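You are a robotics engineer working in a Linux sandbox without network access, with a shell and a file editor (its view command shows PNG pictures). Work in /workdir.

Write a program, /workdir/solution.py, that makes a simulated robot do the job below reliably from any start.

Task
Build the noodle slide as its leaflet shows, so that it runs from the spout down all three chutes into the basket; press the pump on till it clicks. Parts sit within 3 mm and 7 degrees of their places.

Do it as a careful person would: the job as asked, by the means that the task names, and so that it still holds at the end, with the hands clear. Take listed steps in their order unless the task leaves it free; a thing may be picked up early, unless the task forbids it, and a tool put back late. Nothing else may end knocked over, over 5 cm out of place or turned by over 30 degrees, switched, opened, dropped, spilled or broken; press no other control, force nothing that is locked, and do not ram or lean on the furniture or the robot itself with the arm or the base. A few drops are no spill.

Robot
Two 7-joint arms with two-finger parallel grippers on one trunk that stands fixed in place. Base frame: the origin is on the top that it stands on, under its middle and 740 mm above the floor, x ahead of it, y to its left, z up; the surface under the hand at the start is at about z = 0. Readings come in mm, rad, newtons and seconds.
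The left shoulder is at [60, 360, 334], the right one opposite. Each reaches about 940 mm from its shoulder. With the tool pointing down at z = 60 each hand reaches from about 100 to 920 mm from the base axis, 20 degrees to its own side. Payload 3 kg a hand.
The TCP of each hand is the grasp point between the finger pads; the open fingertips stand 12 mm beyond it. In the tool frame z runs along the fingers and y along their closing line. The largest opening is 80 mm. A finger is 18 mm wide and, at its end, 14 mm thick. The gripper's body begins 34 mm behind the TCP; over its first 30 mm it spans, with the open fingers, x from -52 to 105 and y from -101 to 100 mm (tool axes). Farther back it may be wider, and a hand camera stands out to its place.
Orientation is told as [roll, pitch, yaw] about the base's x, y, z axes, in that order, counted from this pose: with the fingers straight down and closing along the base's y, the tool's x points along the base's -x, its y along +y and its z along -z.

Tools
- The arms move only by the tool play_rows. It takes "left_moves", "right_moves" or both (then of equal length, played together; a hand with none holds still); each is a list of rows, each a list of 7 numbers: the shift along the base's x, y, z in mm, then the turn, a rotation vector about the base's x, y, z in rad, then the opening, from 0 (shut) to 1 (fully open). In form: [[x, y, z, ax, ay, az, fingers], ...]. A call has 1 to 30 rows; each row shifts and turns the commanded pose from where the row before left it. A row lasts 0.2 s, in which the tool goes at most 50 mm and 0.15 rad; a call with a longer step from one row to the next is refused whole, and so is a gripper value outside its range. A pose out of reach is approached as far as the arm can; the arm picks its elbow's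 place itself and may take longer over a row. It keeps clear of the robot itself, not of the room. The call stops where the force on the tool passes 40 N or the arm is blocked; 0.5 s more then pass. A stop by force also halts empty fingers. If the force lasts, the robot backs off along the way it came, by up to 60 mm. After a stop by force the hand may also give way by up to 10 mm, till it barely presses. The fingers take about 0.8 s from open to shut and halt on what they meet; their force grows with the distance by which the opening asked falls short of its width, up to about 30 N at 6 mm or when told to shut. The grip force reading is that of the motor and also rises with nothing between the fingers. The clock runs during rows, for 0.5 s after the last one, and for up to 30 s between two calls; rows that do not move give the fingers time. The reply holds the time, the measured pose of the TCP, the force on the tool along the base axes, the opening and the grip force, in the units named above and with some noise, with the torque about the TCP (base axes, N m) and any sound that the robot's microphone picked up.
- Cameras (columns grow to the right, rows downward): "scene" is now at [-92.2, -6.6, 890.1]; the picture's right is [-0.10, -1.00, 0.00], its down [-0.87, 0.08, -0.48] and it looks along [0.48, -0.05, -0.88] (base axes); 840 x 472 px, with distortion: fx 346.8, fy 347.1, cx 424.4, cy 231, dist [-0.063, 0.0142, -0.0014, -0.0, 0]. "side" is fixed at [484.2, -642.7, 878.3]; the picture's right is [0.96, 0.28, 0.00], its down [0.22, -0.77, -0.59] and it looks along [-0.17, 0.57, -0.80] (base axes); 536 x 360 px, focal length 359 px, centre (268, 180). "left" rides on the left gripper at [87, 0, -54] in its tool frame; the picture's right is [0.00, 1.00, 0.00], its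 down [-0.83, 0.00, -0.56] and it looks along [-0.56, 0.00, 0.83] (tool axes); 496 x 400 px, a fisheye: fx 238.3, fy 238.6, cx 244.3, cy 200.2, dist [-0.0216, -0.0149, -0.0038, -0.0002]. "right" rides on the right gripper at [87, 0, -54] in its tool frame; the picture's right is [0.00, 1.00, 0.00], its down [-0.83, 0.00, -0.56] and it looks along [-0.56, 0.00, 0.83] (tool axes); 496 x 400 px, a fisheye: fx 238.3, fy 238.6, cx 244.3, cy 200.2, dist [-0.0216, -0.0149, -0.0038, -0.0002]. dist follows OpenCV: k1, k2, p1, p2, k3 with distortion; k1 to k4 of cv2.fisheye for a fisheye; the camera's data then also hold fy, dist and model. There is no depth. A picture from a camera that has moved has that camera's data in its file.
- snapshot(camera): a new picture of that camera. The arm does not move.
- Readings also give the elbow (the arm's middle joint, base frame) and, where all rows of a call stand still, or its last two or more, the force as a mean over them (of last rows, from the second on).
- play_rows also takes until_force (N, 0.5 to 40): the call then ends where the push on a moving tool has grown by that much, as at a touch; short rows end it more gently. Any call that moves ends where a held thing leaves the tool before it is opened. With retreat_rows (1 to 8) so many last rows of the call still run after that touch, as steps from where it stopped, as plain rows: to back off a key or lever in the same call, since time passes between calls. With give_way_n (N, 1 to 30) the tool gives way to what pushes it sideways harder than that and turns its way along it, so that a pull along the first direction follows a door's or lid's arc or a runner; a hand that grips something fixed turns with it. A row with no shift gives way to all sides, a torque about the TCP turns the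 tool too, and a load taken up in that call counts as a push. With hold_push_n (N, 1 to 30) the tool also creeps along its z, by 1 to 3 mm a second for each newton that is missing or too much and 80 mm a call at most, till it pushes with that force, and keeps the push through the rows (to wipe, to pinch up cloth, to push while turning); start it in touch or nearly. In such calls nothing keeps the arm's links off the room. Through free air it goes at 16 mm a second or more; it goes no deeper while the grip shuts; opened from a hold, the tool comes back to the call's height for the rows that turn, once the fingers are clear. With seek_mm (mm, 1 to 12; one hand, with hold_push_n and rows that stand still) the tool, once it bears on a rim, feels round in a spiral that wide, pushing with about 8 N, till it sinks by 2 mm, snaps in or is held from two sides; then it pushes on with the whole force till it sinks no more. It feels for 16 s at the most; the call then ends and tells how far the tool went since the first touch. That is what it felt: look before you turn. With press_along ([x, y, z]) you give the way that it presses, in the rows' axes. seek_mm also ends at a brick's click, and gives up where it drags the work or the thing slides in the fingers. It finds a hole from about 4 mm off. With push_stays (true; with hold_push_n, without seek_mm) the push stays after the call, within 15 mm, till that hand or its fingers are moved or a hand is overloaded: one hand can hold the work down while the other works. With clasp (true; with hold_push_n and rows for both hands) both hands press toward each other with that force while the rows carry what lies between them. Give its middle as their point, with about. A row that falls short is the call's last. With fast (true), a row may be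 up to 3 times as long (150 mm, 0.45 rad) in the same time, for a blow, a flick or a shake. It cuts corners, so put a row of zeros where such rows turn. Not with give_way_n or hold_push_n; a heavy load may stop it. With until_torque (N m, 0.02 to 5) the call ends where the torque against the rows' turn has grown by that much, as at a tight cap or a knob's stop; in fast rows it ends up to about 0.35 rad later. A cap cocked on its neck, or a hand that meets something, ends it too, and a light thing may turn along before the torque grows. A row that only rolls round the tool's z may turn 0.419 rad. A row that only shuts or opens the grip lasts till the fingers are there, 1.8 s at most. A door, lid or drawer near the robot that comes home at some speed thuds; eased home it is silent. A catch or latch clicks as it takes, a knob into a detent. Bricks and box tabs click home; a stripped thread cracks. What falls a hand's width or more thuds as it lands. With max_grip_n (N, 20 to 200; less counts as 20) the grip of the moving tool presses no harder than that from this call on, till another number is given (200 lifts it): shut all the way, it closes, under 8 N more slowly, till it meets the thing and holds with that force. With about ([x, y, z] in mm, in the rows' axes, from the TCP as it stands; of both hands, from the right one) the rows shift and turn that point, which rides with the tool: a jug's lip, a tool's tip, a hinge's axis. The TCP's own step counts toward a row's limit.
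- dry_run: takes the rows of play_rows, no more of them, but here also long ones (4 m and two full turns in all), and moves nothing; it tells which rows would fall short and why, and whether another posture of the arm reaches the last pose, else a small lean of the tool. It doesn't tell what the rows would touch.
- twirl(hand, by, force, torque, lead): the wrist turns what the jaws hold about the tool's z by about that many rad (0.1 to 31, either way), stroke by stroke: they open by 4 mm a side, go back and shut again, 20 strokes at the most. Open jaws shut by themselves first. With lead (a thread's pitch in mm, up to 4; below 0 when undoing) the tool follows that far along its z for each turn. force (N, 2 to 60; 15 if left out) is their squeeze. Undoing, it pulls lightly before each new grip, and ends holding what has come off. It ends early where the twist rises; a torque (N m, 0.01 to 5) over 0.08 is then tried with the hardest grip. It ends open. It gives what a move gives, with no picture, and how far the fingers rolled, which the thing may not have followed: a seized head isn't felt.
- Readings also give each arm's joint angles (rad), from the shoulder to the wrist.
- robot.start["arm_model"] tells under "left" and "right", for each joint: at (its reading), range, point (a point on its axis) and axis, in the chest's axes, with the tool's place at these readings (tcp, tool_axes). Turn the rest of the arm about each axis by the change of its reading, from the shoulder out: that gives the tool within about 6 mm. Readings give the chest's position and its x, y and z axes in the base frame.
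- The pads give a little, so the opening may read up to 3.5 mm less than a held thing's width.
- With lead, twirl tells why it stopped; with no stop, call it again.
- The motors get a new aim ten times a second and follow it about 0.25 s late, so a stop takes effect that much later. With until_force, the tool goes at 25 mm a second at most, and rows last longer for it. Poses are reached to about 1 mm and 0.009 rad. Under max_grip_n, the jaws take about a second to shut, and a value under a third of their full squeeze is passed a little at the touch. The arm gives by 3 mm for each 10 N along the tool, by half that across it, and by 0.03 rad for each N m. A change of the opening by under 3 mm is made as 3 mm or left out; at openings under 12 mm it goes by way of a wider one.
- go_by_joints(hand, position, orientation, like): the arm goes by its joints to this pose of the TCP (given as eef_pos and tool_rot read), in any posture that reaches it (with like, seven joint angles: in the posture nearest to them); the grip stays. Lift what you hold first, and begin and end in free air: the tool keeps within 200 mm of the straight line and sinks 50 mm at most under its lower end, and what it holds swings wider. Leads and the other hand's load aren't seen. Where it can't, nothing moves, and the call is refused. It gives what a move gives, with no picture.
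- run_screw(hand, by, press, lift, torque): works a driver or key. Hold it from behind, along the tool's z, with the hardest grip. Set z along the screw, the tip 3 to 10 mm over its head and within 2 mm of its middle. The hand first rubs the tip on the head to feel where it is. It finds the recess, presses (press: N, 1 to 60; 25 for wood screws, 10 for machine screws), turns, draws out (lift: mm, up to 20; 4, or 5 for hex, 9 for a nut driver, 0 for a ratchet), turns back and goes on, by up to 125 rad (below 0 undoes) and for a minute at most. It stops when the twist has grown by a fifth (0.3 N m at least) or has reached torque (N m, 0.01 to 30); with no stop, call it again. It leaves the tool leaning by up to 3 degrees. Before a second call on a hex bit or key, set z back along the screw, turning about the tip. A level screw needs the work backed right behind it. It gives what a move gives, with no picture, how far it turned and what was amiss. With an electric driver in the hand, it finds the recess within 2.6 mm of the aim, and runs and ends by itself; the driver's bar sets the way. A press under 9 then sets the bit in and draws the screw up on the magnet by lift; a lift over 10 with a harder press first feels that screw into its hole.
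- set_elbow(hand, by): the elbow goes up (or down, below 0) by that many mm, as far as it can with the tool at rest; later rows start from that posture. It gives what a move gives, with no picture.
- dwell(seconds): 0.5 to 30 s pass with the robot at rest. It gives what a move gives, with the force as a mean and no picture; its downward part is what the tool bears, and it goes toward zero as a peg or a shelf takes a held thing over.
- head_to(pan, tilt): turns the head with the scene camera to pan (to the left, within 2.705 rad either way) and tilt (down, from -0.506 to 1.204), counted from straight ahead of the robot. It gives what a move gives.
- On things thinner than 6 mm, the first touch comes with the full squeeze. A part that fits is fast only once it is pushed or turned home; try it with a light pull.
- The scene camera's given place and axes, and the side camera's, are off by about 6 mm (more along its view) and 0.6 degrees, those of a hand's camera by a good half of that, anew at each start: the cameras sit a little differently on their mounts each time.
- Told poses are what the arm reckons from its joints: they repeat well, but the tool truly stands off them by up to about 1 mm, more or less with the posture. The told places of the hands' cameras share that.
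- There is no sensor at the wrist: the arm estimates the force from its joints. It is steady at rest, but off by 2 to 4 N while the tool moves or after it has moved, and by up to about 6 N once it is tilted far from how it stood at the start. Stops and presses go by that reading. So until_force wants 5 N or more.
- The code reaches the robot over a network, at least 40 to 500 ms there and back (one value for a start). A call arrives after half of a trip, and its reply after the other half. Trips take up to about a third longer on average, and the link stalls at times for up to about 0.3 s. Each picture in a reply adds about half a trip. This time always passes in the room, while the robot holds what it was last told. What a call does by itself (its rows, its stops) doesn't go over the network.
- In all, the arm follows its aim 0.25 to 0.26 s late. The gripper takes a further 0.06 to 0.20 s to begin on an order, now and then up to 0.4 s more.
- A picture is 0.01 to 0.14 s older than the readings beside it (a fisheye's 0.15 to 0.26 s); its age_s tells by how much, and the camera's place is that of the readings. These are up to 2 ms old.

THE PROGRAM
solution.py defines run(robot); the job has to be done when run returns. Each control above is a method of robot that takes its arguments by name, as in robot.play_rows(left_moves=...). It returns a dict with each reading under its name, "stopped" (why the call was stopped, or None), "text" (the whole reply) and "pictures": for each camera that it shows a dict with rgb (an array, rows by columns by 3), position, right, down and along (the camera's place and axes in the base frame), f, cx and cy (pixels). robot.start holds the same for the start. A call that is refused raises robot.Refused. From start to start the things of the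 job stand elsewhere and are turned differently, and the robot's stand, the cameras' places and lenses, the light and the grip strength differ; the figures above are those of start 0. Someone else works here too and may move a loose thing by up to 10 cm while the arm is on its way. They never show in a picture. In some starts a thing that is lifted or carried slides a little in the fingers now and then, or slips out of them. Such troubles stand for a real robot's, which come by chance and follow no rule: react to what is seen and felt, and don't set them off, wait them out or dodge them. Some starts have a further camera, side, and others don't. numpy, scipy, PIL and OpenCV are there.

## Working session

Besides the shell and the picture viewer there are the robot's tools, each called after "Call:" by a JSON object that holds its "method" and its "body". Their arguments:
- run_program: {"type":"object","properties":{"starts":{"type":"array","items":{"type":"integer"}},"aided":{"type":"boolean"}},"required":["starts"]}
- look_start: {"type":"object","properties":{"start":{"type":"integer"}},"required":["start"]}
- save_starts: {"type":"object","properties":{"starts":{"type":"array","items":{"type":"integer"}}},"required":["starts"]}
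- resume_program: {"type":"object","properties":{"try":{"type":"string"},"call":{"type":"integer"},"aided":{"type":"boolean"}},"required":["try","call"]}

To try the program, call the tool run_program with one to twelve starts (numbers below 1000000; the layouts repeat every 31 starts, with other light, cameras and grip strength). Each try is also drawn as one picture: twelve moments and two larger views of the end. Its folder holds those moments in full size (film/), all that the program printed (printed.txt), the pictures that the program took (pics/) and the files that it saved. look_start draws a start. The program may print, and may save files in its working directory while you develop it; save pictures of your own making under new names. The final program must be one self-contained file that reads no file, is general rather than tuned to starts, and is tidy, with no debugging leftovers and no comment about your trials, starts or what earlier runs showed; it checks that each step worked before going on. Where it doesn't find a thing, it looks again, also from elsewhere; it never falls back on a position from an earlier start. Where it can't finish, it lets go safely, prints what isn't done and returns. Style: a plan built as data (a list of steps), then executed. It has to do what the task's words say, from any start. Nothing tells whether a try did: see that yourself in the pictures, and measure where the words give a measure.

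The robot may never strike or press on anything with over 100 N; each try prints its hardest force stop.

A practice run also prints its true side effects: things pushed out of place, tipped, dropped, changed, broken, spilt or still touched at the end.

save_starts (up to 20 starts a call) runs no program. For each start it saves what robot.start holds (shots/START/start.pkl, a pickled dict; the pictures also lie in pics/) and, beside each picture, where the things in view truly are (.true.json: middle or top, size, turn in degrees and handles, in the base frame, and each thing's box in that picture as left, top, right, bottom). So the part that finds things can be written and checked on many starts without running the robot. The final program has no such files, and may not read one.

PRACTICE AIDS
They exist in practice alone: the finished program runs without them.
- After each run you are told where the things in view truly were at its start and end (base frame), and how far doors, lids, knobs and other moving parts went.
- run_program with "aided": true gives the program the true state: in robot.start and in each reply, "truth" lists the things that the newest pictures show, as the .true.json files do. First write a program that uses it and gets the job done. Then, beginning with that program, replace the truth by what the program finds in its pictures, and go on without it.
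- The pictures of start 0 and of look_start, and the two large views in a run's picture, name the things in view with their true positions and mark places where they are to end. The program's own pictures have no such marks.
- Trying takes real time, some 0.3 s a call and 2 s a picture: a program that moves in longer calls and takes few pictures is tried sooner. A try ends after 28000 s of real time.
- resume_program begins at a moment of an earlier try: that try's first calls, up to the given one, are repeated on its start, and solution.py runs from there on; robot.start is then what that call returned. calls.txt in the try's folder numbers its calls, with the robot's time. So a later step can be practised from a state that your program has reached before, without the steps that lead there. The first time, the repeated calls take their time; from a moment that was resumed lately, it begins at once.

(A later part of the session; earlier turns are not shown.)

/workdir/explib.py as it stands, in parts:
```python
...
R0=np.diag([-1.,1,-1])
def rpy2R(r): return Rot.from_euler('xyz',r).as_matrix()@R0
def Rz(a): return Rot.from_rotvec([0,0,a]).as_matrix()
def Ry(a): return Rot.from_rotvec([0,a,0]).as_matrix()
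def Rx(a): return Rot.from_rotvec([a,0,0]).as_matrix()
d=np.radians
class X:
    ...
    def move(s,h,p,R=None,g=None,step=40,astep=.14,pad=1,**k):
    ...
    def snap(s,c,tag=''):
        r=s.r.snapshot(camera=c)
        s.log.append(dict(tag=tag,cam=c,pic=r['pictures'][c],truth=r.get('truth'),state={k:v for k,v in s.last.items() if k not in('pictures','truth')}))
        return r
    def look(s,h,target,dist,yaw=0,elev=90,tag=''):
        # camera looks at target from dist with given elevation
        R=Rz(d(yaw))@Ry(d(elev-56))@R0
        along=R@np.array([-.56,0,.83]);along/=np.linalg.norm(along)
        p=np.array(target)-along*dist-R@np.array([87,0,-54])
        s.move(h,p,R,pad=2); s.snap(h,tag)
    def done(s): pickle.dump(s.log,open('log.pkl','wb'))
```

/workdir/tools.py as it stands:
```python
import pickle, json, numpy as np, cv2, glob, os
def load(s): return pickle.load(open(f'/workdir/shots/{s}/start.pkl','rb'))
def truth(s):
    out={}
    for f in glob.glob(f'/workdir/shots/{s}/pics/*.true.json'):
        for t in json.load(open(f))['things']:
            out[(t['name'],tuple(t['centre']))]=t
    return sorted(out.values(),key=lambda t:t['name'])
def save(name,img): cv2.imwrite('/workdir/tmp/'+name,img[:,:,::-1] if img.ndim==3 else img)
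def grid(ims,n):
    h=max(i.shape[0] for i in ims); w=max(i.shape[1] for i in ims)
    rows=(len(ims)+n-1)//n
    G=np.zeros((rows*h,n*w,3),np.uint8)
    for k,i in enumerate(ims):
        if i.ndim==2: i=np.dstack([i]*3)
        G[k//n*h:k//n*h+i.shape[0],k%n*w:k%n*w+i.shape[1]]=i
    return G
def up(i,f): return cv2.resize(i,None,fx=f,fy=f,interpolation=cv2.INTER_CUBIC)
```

View /workdir/tmp/b.png

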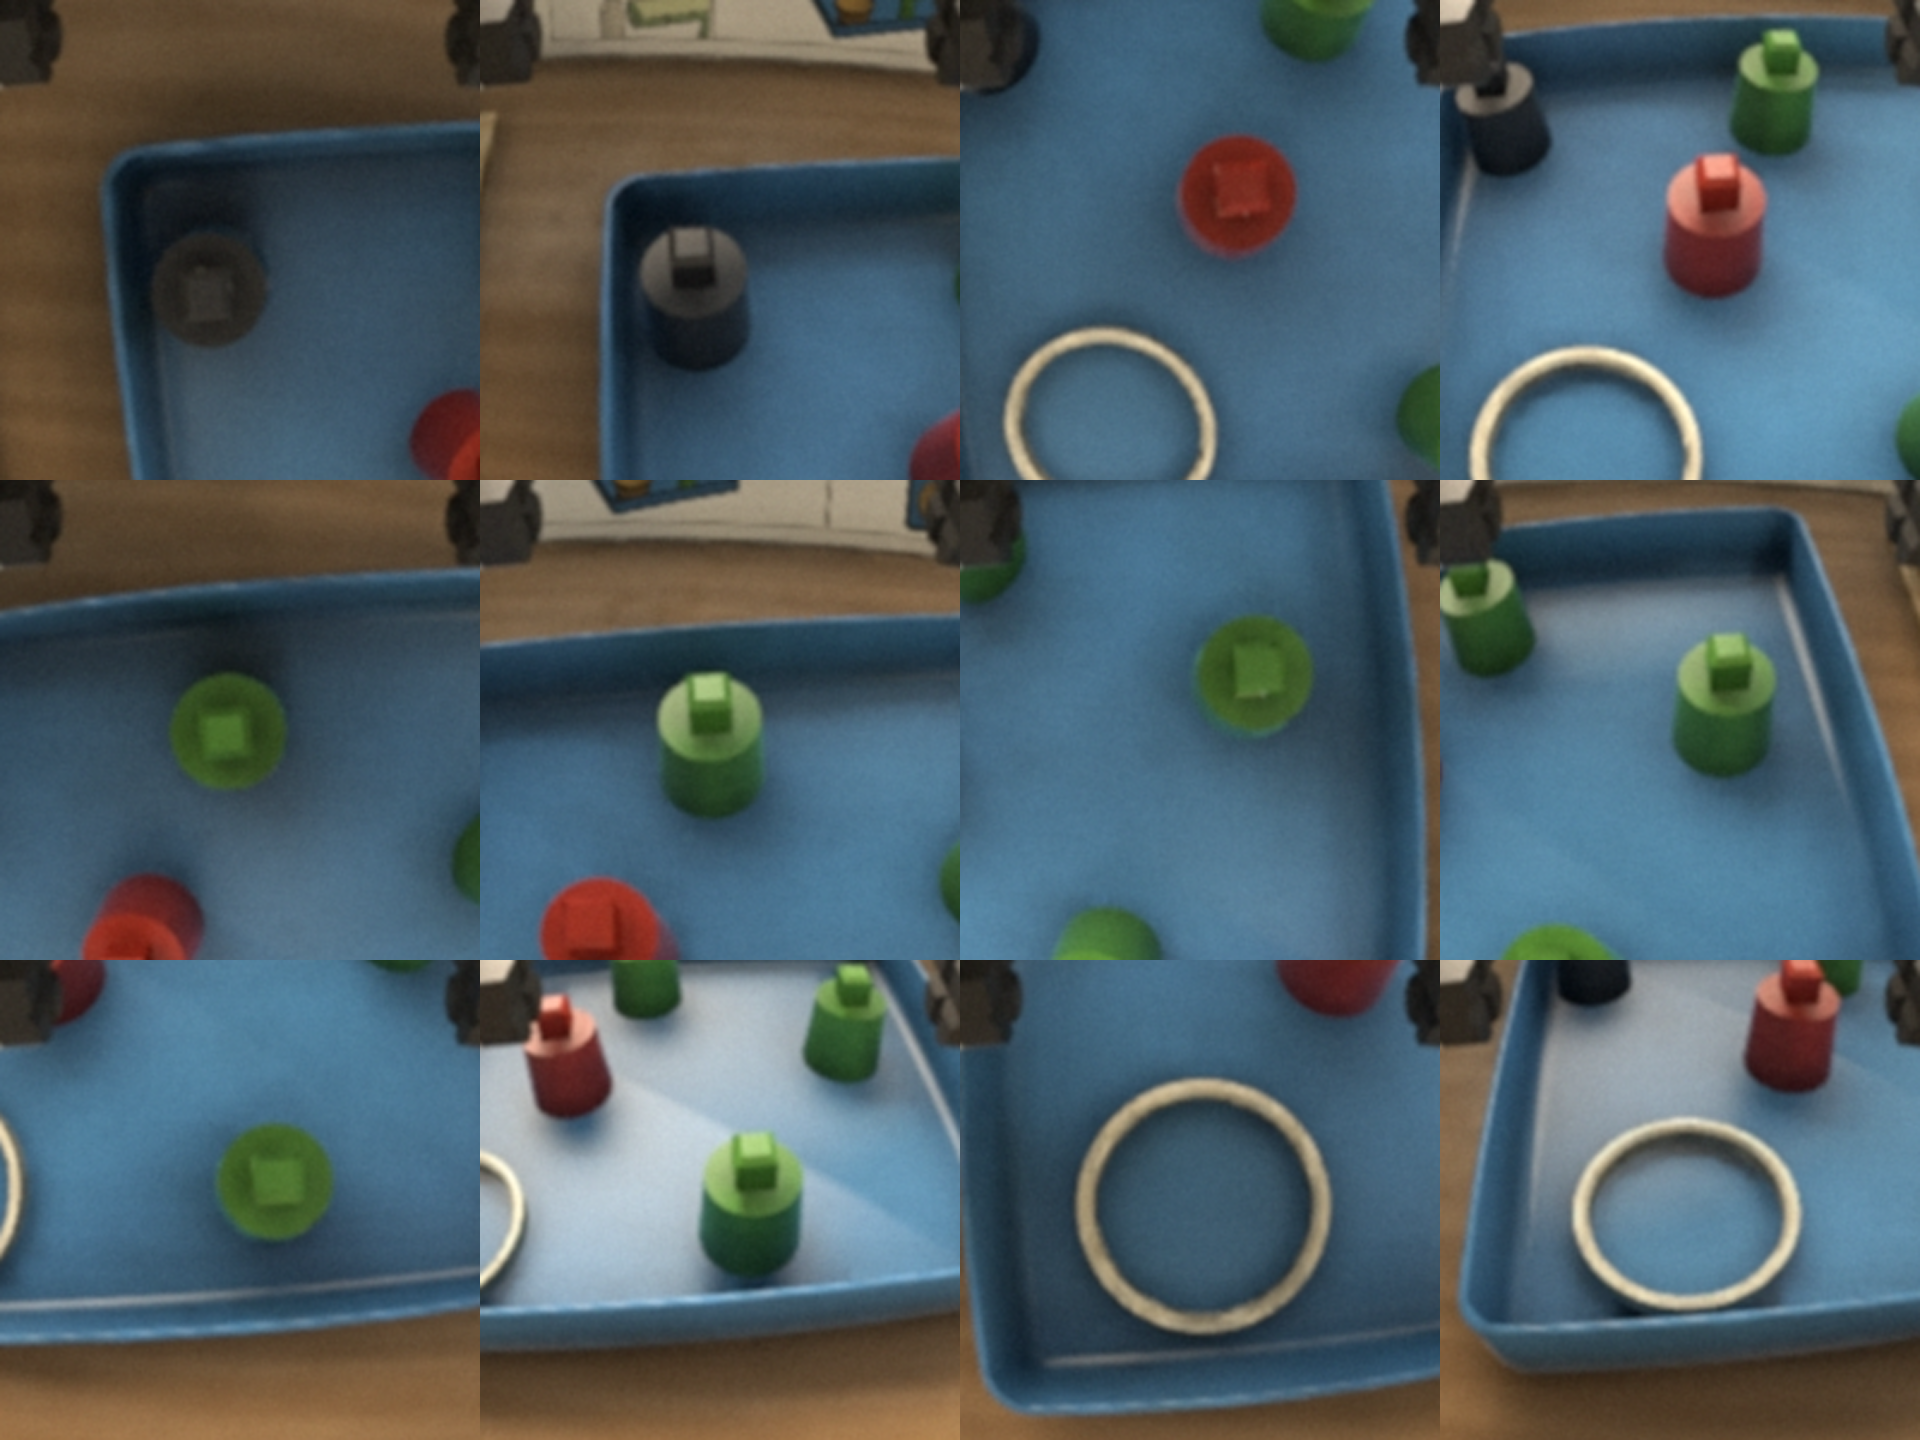

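View /workdir/tmp/c.png

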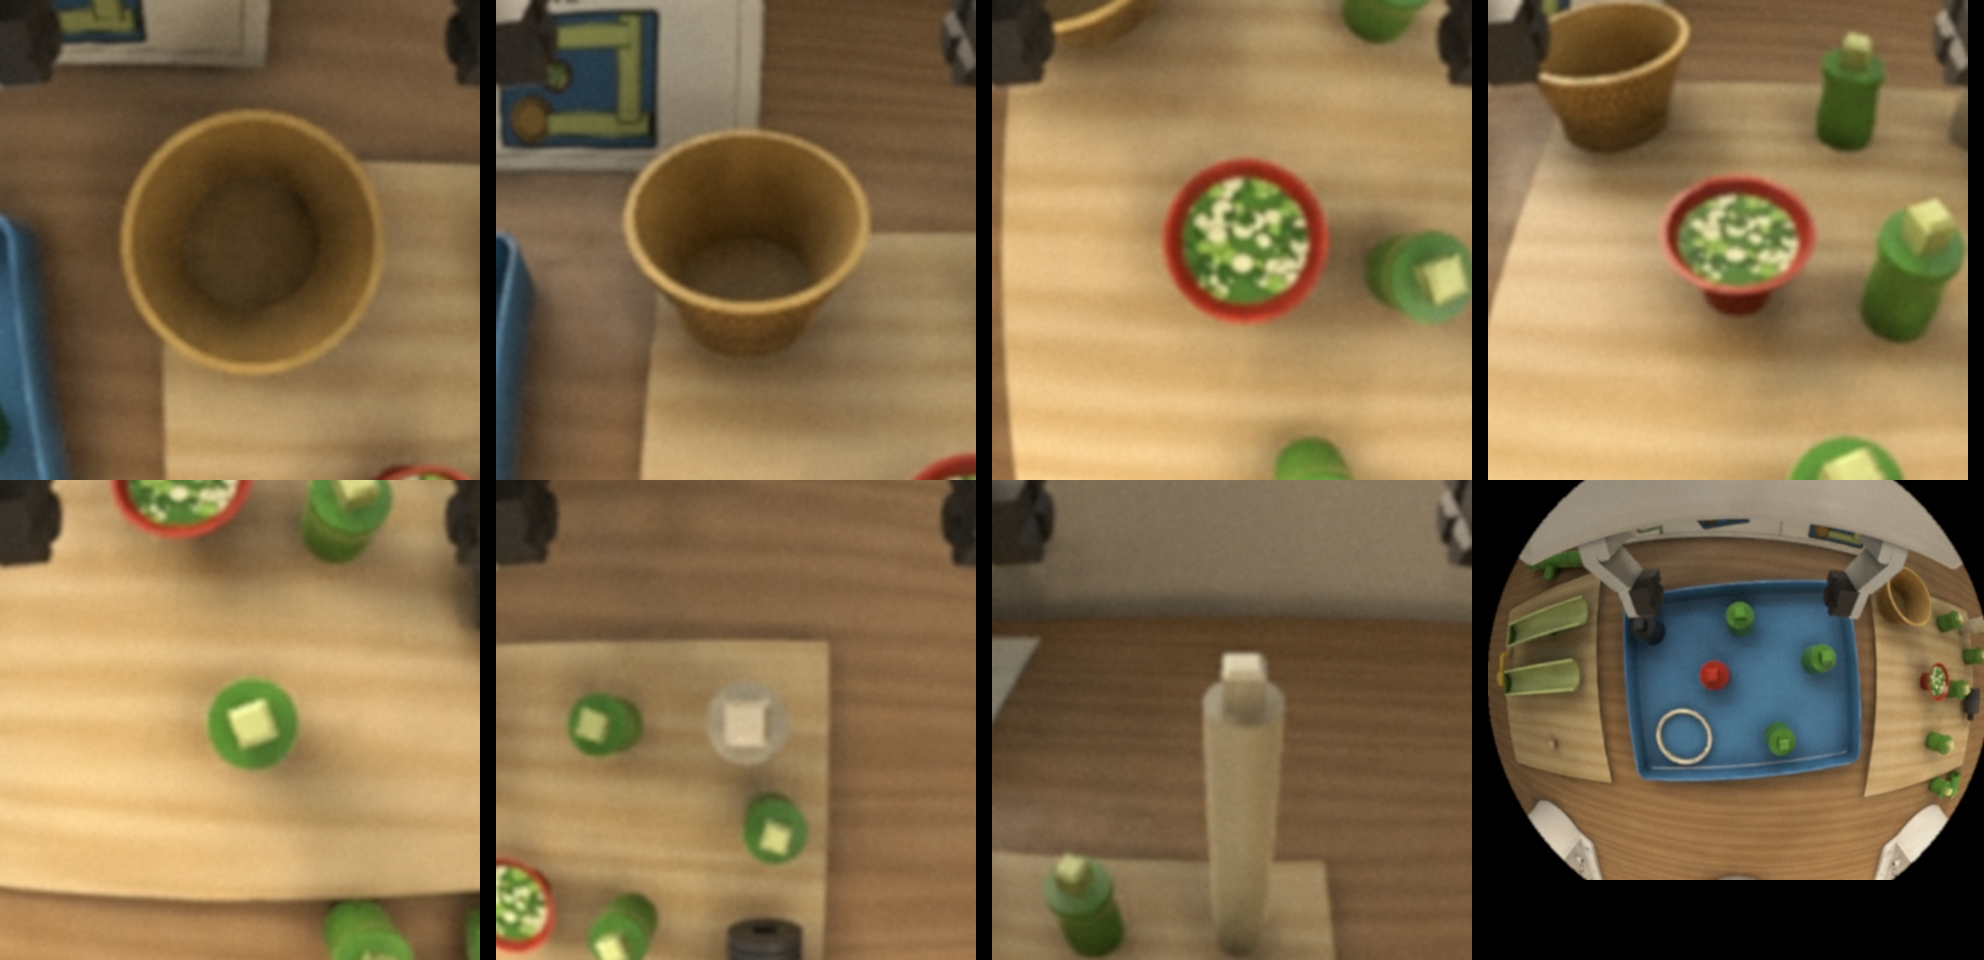

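View /workdir/tmp/d.png

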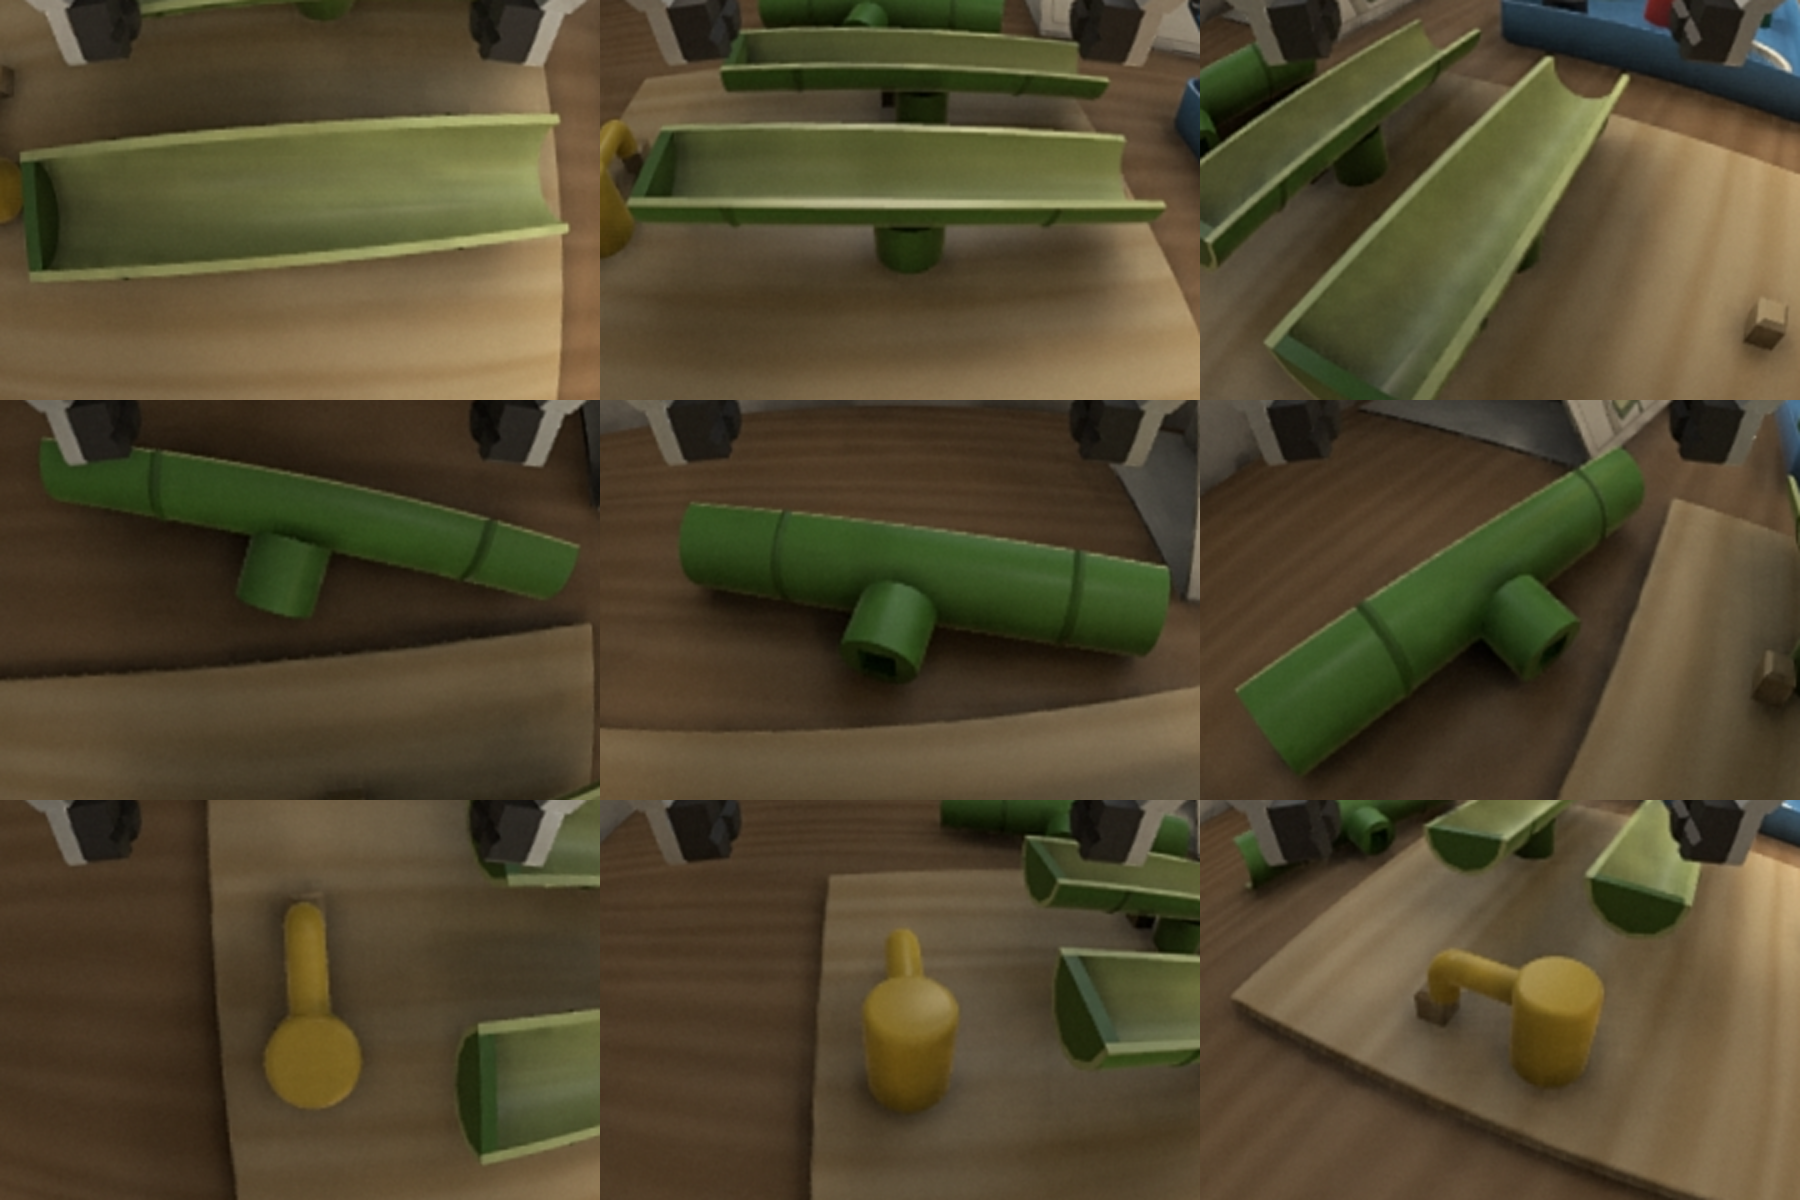

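```bash
cd /workdir; grep -n "STOP" -A1 runs/004_start0/printed.txt; cat > exp1.py <<'E'
def run(robot):
    x=X(robot)
    x.move('left',[450,350,400],R0)
    x.move('right',[450,-150,380],R0)
    x.look('left',[450,-150,400],300,-90,5,'hand')
    print(robot.dry_run(right_moves=[[-300,-200,-300,0,0,0,1]]))
    for yaw in (90,180,-90,0):
        if yaw==-90: x.move('right',[450,-150,380],Rz(d(45))@R0)
        x.move('right',[450,-150,380],Rz(d(yaw))@R0,pad=2); x.snap('left','hand')
    for g in (0.4,0.):
        x.move('right',[450,-150,380],Rz(d(90))@R0,g=g,pad=2); x.snap('left','hand'); x.snap('right','fing')
    x.move('right',[450,-150,380],Rx(d(85))@R0,g=.5,pad=2); x.snap('left','hand')
    x.move('right',[450,-150,380],R0,g=1)
    x.move('left',[450,450,350],R0)
    # probe the table left-front
    P=np.array([640,520,0.])
    for ax,a in ((1,0),(1,-15),(1,-25),(1,-40),(1,-55),(1,30),(1,45),(1,60),(1,75),(0,15),(0,30),(0,-30)):
        R=(Rz(d(-90)) if a>0 and ax==1 else Rz(d(90)) if ax==1 else np.eye(3))@(Ry(d(a)) if ax==1 else Rx(d(a)))@R0
        R=(Rz(d(0)) if a<=0 or ax==0 else Rz(d(170)))@(Ry(d(a)) if ax==1 else Rx(d(a)))@R0
        if ax==1 and a==30: x.move('left',P+[0,0,200],Rz(d(80))@R0)
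        if ax==0 and a==15: x.move('left',P+[0,0,200],Rz(d(80))@R0)
        x.move('left',P+[0,0,130],R,g=.45)
        x.move('left',P+[0,0,-5],R,step=5,until_force=6,pad=0)
        print('PROBE',ax,a,x.last['left_eef_pos'],x.last['left_wrist_force'],x.last['left_wrist_torque'],x.last['stopped'])
        x.move('left',P+[0,0,130],R)
    x.done()
E
cat explib.py exp1.py > solution.py
```

```text
48:STOP stopped in row 12 (left hand): the arm was blocked (hand on something outside); the commanded pose is now the measured one
49-left t 123.1 to [600.9 322.   76.6] err [-20.9  -2.    1.2] 0.025 F [2.2, 0.7, 1.3] w 80.1 []
```

Call:
{"method": "run_program", "body": {"starts": [30]}}

```text
start 30: the program ran to its end; ended at 152 s after 62 calls; force stops 1, the hardest at 40 N; side effects: none; picture: runs/005_start30/film.png
truly, at the start (base frame, mm): noodle slide basin middle [374.0, -28.0, 25.0], turned -90.0 degrees; bamboo joint middle [270.0, -427.0, 36.0], turned 166.0 degrees; bamboo chute middle [190.0, 157.0, 32.0], turned -177.0 degrees; bamboo joint middle [208.0, -159.0, 15.0], turned 175.0 degrees; bamboo joint middle [199.0, -392.0, 36.0], turned -127.0 degrees; bamboo chute middle [359.0, 256.0, 32.0], turned -90.0 degrees; bamboo joint middle [206.0, -450.0, 36.0], turned 160.0 degrees; bamboo joint middle [369.0, -262.0, 36.0], turned 63.0 degrees; bamboo joint middle [220.0, -322.0, 36.0], turned -60.0 degrees; bamboo chute middle [435.0, 268.0, 32.0], turned -87.0 degrees; noodle basket middle [444.0, -257.0, 33.0], turned -93.0 degrees; spring onion dish middle [522.0, -380.0, 17.0], turned 3.0 degrees; riser pipe middle [445.0, -427.0, 85.0], turned -93.0 degrees; water spout middle [430.0, 425.0, 26.0], turned 2.0 degrees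; water pump middle [376.0, -402.0, 28.0], turned 154.0 degrees; noodle slide leaflet middle [641.0, 54.0, 133.0], turned -82.0 degrees
truly, at the end (base frame, mm): noodle slide basin middle [374.0, -28.0, 25.0], turned -90.0 degrees; bamboo joint middle [270.0, -427.0, 36.0], turned 166.0 degrees; bamboo chute middle [190.0, 157.0, 32.0], turned -177.0 degrees; bamboo joint middle [208.0, -159.0, 15.0], turned 175.0 degrees; bamboo joint middle [199.0, -392.0, 36.0], turned -127.0 degrees; bamboo chute middle [359.0, 256.0, 32.0], turned -90.0 degrees; bamboo joint middle [206.0, -450.0, 36.0], turned 160.0 degrees; bamboo joint middle [369.0, -262.0, 36.0], turned 63.0 degrees; bamboo joint middle [220.0, -322.0, 36.0], turned -60.0 degrees; bamboo chute middle [435.0, 268.0, 32.0], turned -87.0 degrees; noodle basket middle [444.0, -257.0, 33.0], turned -93.0 degrees; spring onion dish middle [522.0, -380.0, 17.0], turned 3.0 degrees; riser pipe middle [445.0, -427.0, 85.0], turned -93.0 degrees; water spout middle [430.0, 425.0, 26.0], turned 2.0 degrees; water pump middle [376.0, -402.0, 28.0], turned 154.0 degrees; chute board middle [334.0, 292.0, 11.0], turned -87.0 degrees
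tool got
left t 119.7 to [640. 520.  -5.] err [ 0.4 -0.7 43.6] 0.007 F [2.2, -0.2, 3.1] w 35.6 []
PROBE 1 75 [640.4, 519.3, 38.6] [2.2, -0.2, 3.1] [0.19, -0.16, -0.05] stopped in row 21 (left hand): the force on the tool changed by as much as was asked; the commanded pose now lies on the row's line, as far along as the tool got
left t 121.1 to [640. 520. 130.] err [0.1 0.1 0.7] 0.007 F [2.7, -0.3, 2.8] w 35.6 []
left t 124.7 to [640. 520. 200.] err [-0.7  0.8  0.3] 0.004 F [1.1, 0.4, -0.3] w 35.6 []
left t 127.7 to [640. 520. 130.] err [ 0.6 -0.9 -0.2] 0.004 F [1.0, 1.1, 0.4] w 35.6 []
STOP stopped in row 24 (left hand): the force on the tool changed by as much as was asked; the commanded pose now lies on the row's line, as far along as the tool got
left t 133.1 to [640. 520.  -5.] err [ 0.9 -1.1 24.9] 0.008 F [-0.1, 0.7, 1.0] w 35.6 []
PROBE 0 15 [640.9, 518.9, 19.9] [-0.1, 0.7, 1.0] [-0.12, 0.01, -0.04] stopped in row 24 (left hand): the force on the tool changed by as much as was asked; the commanded pose now lies on the row's line, as far along as the tool got
left t 134.5 to [640. 520. 130.] err [-0.2  0.8 -0.8] 0.006 F [1.4, 1.0, 0.5] w 35.6 []
left t 135.9 to [640. 520. 130.] err [ 0.2 -0.9  0.4] 0.003 F [-0.2, -0.7, 0.0] w 35.6 []
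STOP stopped in row 24 (left hand): the force on the tool changed by as much as was asked; the commanded pose now lies on the row's line, as far along as the tool got
left t 141.2 to [640. 520.  -5.] err [ 0.4 -1.7 31.5] 0.004 F [1.1, 1.1, 1.5] w 35.6 []
PROBE 0 30 [640.4, 518.3, 26.5] [1.1, 1.1, 1.5] [-0.22, -0.05, -0.1] stopped in row 24 (left hand): the force on the tool changed by as much as was asked; the commanded pose now lies on the row's line, as far along as the tool got
left t 142.6 to [640. 520. 130.] err [-0.5  1.4 -0.2] 0.003 F [2.1, 0.0, -0.2] w 35.6 []
left t 145.1 to [640. 520. 130.] err [ 0.9 -0.6 -0.1] 0.008 F [1.1, 1.5, 0.5] w 35.6 []
STOP stopped in row 23 (left hand): the force on the tool changed by as much as was asked; the commanded pose now lies on the row's line, as far along as the tool got
left t 150.2 to [640. 520.  -5.] err [ 0.9 -0.1 31.7] 0.009 F [1.3, -0.5, 1.0] w 35.6 []
PROBE 0 -30 [640.9, 519.9, 26.7] [1.3, -0.5, 1.0] [0.14, -0.27, -0.09] stopped in row 23 (left hand): the force on the tool changed by as much as was asked; the commanded pose now lies on the row's line, as far along as the tool got
left t 151.6 to [640. 520. 130.] err [ 0.1 -0.4 -0.4] 0.007 F [1.3, 0.1, -0.1] w 35.6 []
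```

```bash
cd /workdir; R=$(ls -d runs/*|tail -1); grep -E "PROBE|\{" $R/printed.txt | cut -c1-900; python3 -c "
from tools import *
L=pickle.load(open(sorted(glob.glob('runs/*'))[-1]+'/log.pkl','rb'))
ims=[l['pic']['rgb'][::-1,::-1] for l in L]
save('b.png',grid(ims,4))
"
```

```text
{'stopped': None, 'text': 'right hand would fall short: row 1 (row 1: joint 2, 4 at its end (1 is at the shoulder); short by 203.0 mm and 0.0 rad; no clear posture reaches the last pose from here)', 'right hand would fall short': 'row 1 (row 1: joint 2, 4 at its end (1 is at the shoulder); short by 203.0 mm and 0.0 rad; no clear posture reaches the last pose from here)', 'pictures': {}}
PROBE 1 0 [640.0, 519.5, 12.2] [1.9, -0.6, 0.5] [-0.03, -0.08, -0.04] stopped in row 25 (left hand): the force on the tool changed by as much as was asked; the commanded pose now lies on the row's line, as far along as the tool got
PROBE 1 -15 [640.2, 520.2, 14.2] [2.5, 1.4, 1.1] [-0.07, -0.01, -0.1] stopped in row 25 (left hand): the force on the tool changed by as much as was asked; the commanded pose now lies on the row's line, as far along as the tool got
PROBE 1 -25 [640.4, 520.1, 14.9] [1.3, -1.7, 2.8] [0.23, -0.03, 0.07] stopped in row 26 (left hand): the force on the tool passed its limit at 40 N (the readings are from after the stop); the commanded pose is now the measured one
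PROBE 1 -40 [640.8, 519.4, 23.9] [3.3, -0.5, 2.3] [0.02, 0.13, -0.04] stopped in row 23 (left hand): the force on the tool changed by as much as was asked; the commanded pose now lies on the row's line, as far along as the tool got
PROBE 1 -55 [640.3, 521.1, 124.6] [0.7, -1.1, 1.2] [0.05, -0.13, 0.08] None
PROBE 1 30 [640.8, 520.0, 14.9] [1.1, -0.9, 1.7] [0.2, -0.08, -0.08] stopped in row 26 (left hand): the force on the tool changed by as much as was asked; the commanded pose now lies on the row's line, as far along as the tool got
PROBE 1 45 [640.6, 520.7, 14.8] [2.0, -1.1, 3.3] [0.2, 0.11, 0.02] stopped in row 26 (left hand): the force on the tool changed by as much as was asked; the commanded pose now lies on the row's line, as far along as the tool got
PROBE 1 60 [640.1, 520.1, 22.4] [1.6, -0.4, 4.5] [0.15, 0.1, -0.05] stopped in row 24 (left hand): the force on the tool changed by as much as was asked; the commanded pose now lies on the row's line, as far along as the tool got
PROBE 1 75 [640.4, 519.3, 38.6] [2.2, -0.2, 3.1] [0.19, -0.16, -0.05] stopped in row 21 (left hand): the force on the tool changed by as much as was asked; the commanded pose now lies on the row's line, as far along as the tool got
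PROBE 0 15 [640.9, 518.9, 19.9] [-0.1, 0.7, 1.0] [-0.12, 0.01, -0.04] stopped in row 24 (left hand): the force on the tool changed by as much as was asked; the commanded pose now lies on the row's line, as far along as the tool got
PROBE 0 30 [640.4, 518.3, 26.5] [1.1, 1.1, 1.5] [-0.22, -0.05, -0.1] stopped in row 24 (left hand): the force on the tool changed by as much as was asked; the commanded pose now lies on the row's line, as far along as the tool got
PROBE 0 -30 [640.9, 519.9, 26.7] [1.3, -0.5, 1.0] [0.14, -0.27, -0.09] stopped in row 23 (left hand): the force on the tool changed by as much as was asked; the commanded pose now lies on the row's line, as far along as the tool got
```

View /workdir/tmp/b.png

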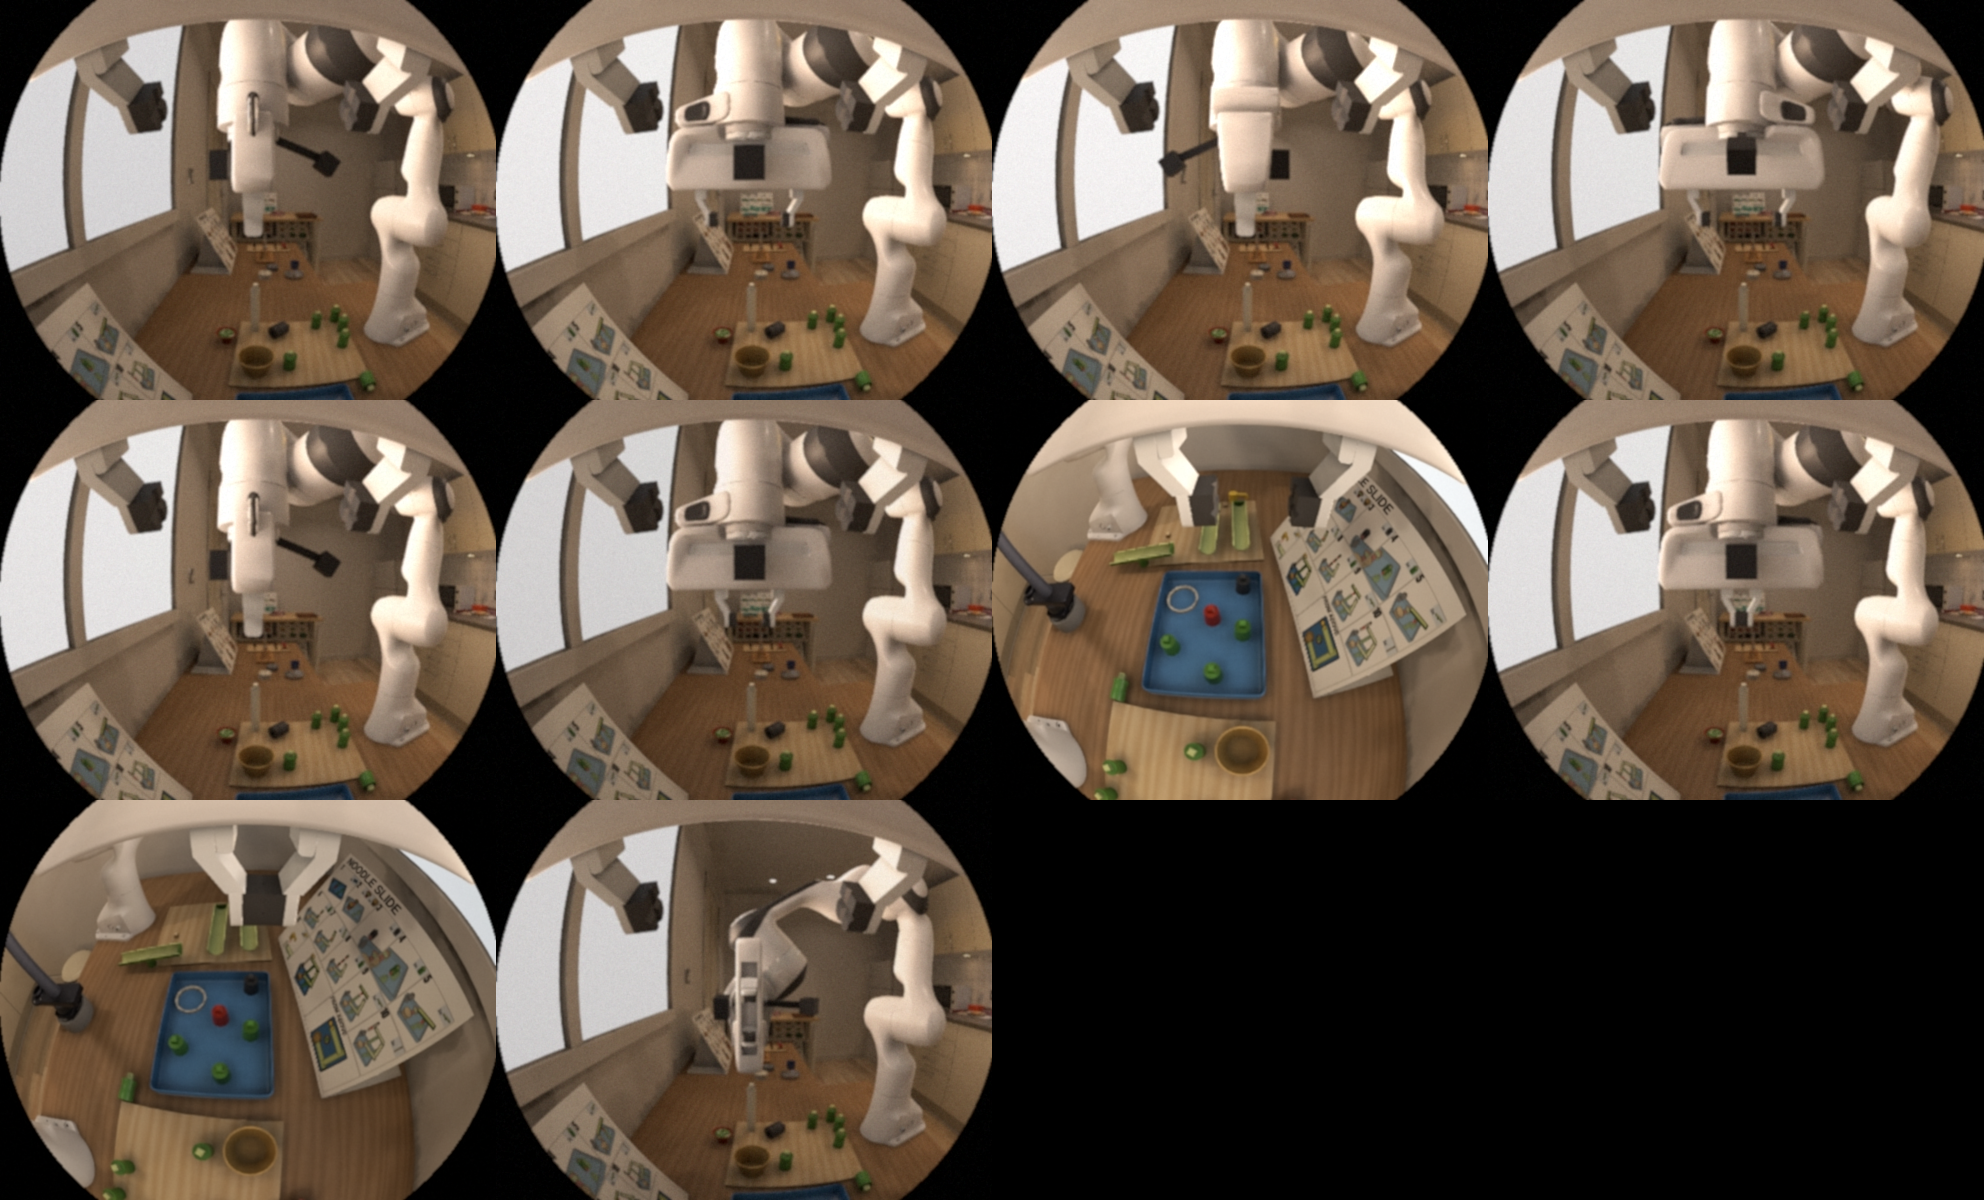

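```bash
cd /workdir; cat >> tools.py <<'E'
from explib import rpy2R
def proj(P,W):
    W=np.asarray(W,float)-P['position']
    x=W@P['right'];y=W@P['down'];z=W@P['along'];k=P.get('dist',np.zeros(5))
    if P.get('model')=='fisheye':
        r=np.hypot(x,y)+1e-9;t=np.arctan2(r,z);t2=t*t
        s=t*(1+t2*(k[0]+t2*(k[1]+t2*(k[2]+t2*k[3]))))/r
        a,b=x*s,y*s
    else:
        a=x/z;b=y/z;r2=a*a+b*b;s=1+r2*(k[0]+r2*(k[1]+r2*k[4]))
        a,b=a*s+2*k[2]*a*b+k[3]*(r2+2*a*a),b*s+k[2]*(r2+2*b*b)+2*k[3]*a*b
    return np.stack([a*P['f']+P['cx'],b*P.get('fy',P['f'])+P['cy']],-1)
def planeview(P,o,u,v,ur,vr,res=.5,step=20,gain=1):
    us=np.arange(ur[0],ur[1],res);vs=np.arange(vr[0],vr[1],res)
    W=o+us[None,:,None]*np.array(u)+vs[:,None,None]*np.array(v)
    m=proj(P,W).astype('f4');im=cv2.remap(P['rgb'],m[...,0],m[...,1],cv2.INTER_CUBIC)
    im=np.clip(im*float(gain),0,255).astype('u1')
    if step:
      ov=im.copy()
      for a in np.arange(np.ceil(ur[0]/step)*step,ur[1],step):
        c=int((a-ur[0])/res);cv2.line(ov,(c,0),(c,9999),(0,255,255),1);cv2.putText(im,str(int(a)),(c+1,10),0,.35,(255,255,0))
      for a in np.arange(np.ceil(vr[0]/step)*step,vr[1],step):
        c=int((a-vr[0])/res);cv2.line(ov,(0,c),(9999,c),(0,255,255),1);cv2.putText(im,str(int(a)),(1,c-1),0,.35,(255,255,0))
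      im=cv2.addWeighted(im,.8,ov,.2,0)
    return im
def log(n): return pickle.load(open(glob.glob(f'/workdir/runs/{n:03d}_*')[0]+'/log.pkl','rb'))
E
python3 -c "
from tools import *
L=log(5);ims=[]
for i,ax in ((4,0),(2,0),(1,1),(5,1)):
    l=L[i];p=np.array(l['state']['right_eef_pos']);R=rpy2R(l['state']['right_tool_rot'])
    ims.append(planeview(l['pic'],p,R[:,ax],R[:,2],(-120,120),(-280,30),.5))
    print(l['state']['right_grip_width'])
save('a.png',grid(ims,4))
"
```

```text
80.1
80.1
80.1
32.0
```

View /workdir/tmp/a.png

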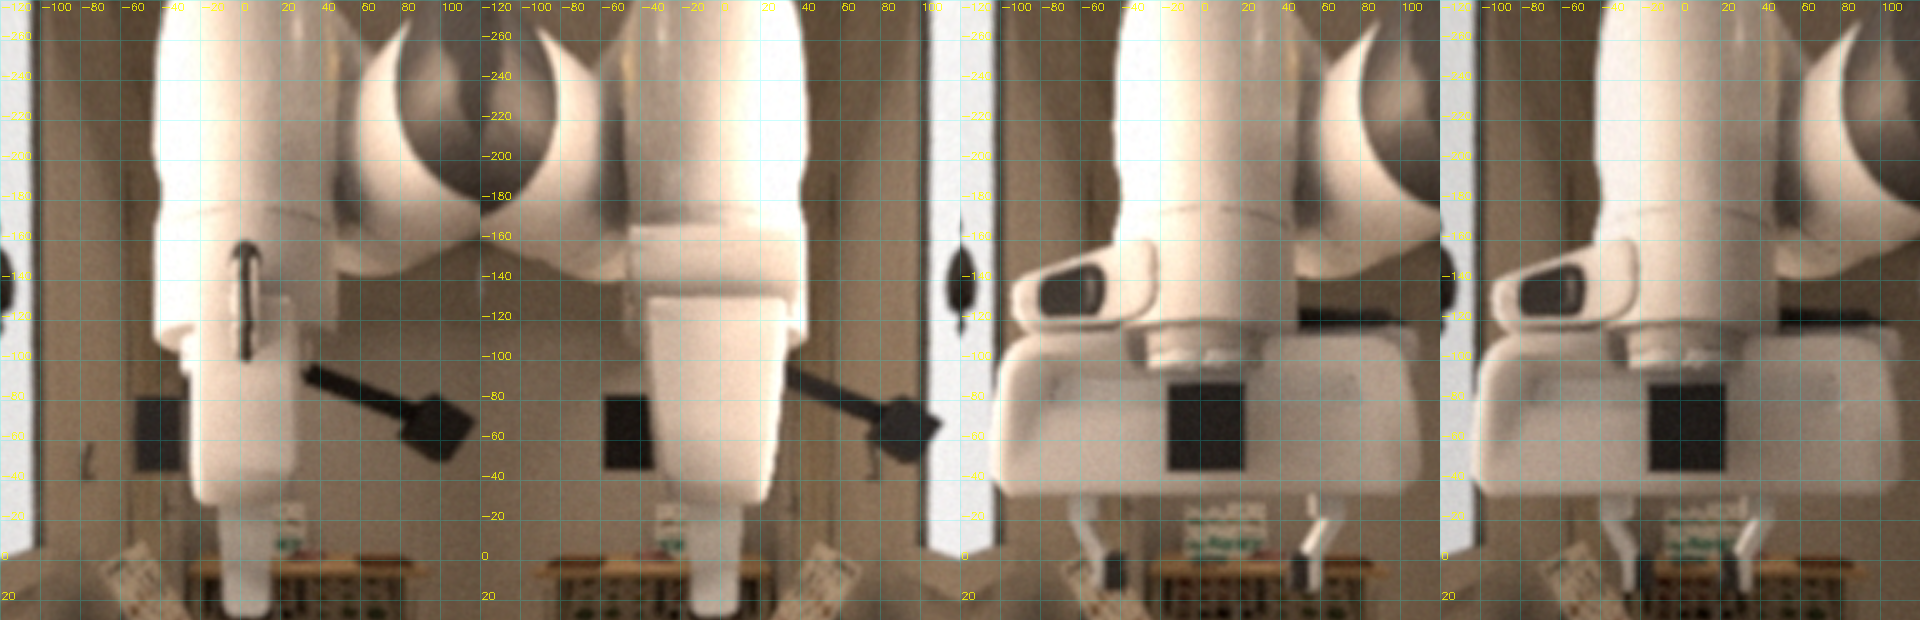

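```bash
cd /workdir; python3 -c "
from tools import *
np.set_printoptions(precision=2,suppress=True,linewidth=200)
for n in (4,5):
  for l in log(n)[::2]:
    h=l['cam'] if n==4 else 'right';s=l['state']
    print(h,s[h+'_eef_pos'],s[h+'_tool_rot'],s[h+'_joint angles'],s[h+'_elbow'])
"; cat runs/005_start30/calls.txt | head -12 | cut -c1-200; python3 -c "
import cv2,numpy,scipy;print(cv2.__version__,numpy.__version__,scipy.__version__)"
```

```text
right [664.7, -150.3, 263.2] [0.0, -0.138, 0.003] [0.133, 0.286, 0.223, 1.915, -0.148, 0.822, 0.435] [222.9, -320.1, 614.1]
right [664.7, 9.5, 263.6] [0.0, -0.145, -0.007] [0.358, 0.501, 0.25, 1.59, -0.243, 0.953, 0.707] [261.0, -263.0, 573.0]
right [665.5, 169.5, 263.3] [-0.005, -0.138, 0.0] [0.632, 0.951, 0.229, 0.82, -0.293, 1.293, 0.826] [294.1, -165.0, 452.0]
right [615.2, -68.8, 192.7] [0.004, -0.141, 0.001] [0.286, 0.358, 0.213, 2.011, -0.222, 0.665, 0.648] [233.8, -290.9, 602.0]
right [614.7, 90.2, 192.4] [-0.002, -0.136, -0.002] [0.487, 0.618, 0.253, 1.592, -0.309, 0.866, 0.883] [269.1, -225.9, 545.8]
right [566.1, -150.6, 123.3] [-0.002, -0.145, -0.002] [0.199, 0.309, 0.182, 2.32, -0.283, 0.396, 0.625] [227.0, -311.0, 610.1]
right [565.4, 10.1, 123.2] [0.0, -0.141, 0.002] [0.417, 0.494, 0.225, 2.007, -0.356, 0.562, 0.901] [254.0, -254.0, 574.1]
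right [565.4, 169.7, 123.0] [0.002, -0.14, 0.0] [0.648, 0.78, 0.222, 1.497, -0.358, 0.808, 1.038] [272.1, -177.0, 502.0]
right [481.9, 99.9, 86.0] [-0.002, 0.592, 0.0] [0.49, 0.84, 0.297, 1.482, 0.171, 1.299, 0.656] [302.9, -203.0, 486.0]
right [401.3, 34.7, 86.4] [0.002, 0.59, 0.003] [0.436, 0.565, 0.319, 1.972, 0.248, 1.087, 0.576] [263.1, -237.0, 559.0]
right [481.6, -5.5, 87.0] [0.005, 0.592, 0.002] [0.375, 0.649, 0.248, 1.798, 0.194, 1.208, 0.496] [290.1, -247.8, 537.2]
right [421.4, -79.4, 86.5] [0.002, 0.59, 0.009] [0.33, 0.438, 0.229, 2.161, 0.23, 1.075, 0.389] [250.0, -274.9, 586.1]
right [337.0, -40.5, 86.9] [0.002, 0.588, 0.008] [0.414, 0.347, 0.305, 2.332, 0.335, 0.962, 0.457] [216.2, -264.2, 604.0]
right [341.7, 65.0, 66.7] [-0.004, 0.593, -0.002] [0.494, 0.574, 0.374, 2.053, 0.283, 0.974, 0.642] [254.0, -222.0, 558.0]
right [519.0, -215.8, 136.2] [0.004, 0.594, 0.003] [0.398, 0.422, -0.155, 2.0, 0.202, 1.314, 0.124] [252.9, -293.0, 588.9]
right [409.5, -279.9, 131.8] [0.004, 0.594, 0.0] [0.417, 0.147, -0.237, 2.442, 0.147, 1.148, 0.072] [183.1, -326.8, 635.0]
right [316.5, -307.1, 142.2] [0.007, 0.592, 0.005] [-1.23, -0.815, 1.492, 2.691, 0.773, 1.435, -0.527] [61.9, -119.8, 555.0]
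right [275.4, -310.1, 147.5] [-0.005, 0.221, -0.002] [-0.761, -1.251, 1.326, 3.019, 1.154, 1.461, -0.609] [-98.0, -99.0, 451.8]
right [506.9, -405.4, 216.3] [0.004, 0.59, 0.003] [-2.014, -0.719, 1.784, 2.046, 0.485, 1.581, -0.546] [228.1, -194.9, 560.1]
left [406.0, 298.7, 91.7] [0.0, 0.595, -0.002] [0.194, 0.23, -0.051, 2.464, 0.105, 1.04, 0.059] [210.0, 335.0, 623.1]
left [356.1, 313.9, 111.6] [0.003, -0.194, -1.047] [2.185, 0.649, -1.749, 2.967, 1.466, 0.749, -1.948] [23.0, 167.1, 595.1]
left [541.8, 321.5, 97.2] [0.003, -0.192, -0.003] [1.487, 0.887, -1.258, 2.435, 1.452, 0.745, -0.855] [160.0, 107.0, 514.1]
left [426.2, 432.9, 86.1] [0.002, 0.59, 0.003] [1.194, 1.084, -1.307, 2.321, 0.864, 1.424, -0.838] [241.1, 119.9, 463.1]
left [375.5, 447.0, 107.6] [-0.001, -0.192, -1.047] [1.525, 0.873, -1.597, 2.84, 1.468, 1.051, -2.37] [153.1, 122.8, 538.9]
right [449.9, -150.4, 380.0] [0.0, 0.0, 0.0] [0.119, -0.374, 0.337, 2.316, 0.131, 1.183, 0.384] [13.9, -338.1, 656.8]
right [449.9, -150.1, 380.2] [0.002, 0.003, -3.141] [0.578, -0.353, -0.075, 2.318, -0.031, 1.175, -2.623] [35.9, -383.0, 659.0]
right [450.0, -150.0, 379.9] [-0.002, -0.004, 0.0] [0.119, -0.375, 0.339, 2.318, 0.129, 1.18, 0.386] [14.0, -337.8, 656.8]
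right [450.0, -149.8, 379.9] [0.003, 0.003, 1.573] [0.356, -0.351, 0.126, 2.314, 0.044, 1.18, -1.115] [27.2, -361.0, 659.0]
right [449.9, -149.7, 380.8] [0.003, 0.003, 1.573] [0.356, -0.351, 0.126, 2.313, 0.044, 1.183, -1.115] [26.2, -360.9, 659.0]
1 3.0 s play_rows
2 5.2 s play_rows
3 8.8 s play_rows
4 8.9 s snapshot
5 9.1 s dry_run
6 12.5 s play_rows
7 12.6 s snapshot
8 16.1 s play_rows
9 16.2 s snapshot
10 20.5 s play_rows
11 24.9 s play_rows
12 25.0 s snapshot
4.12.0 2.3.5 1.16.1
```

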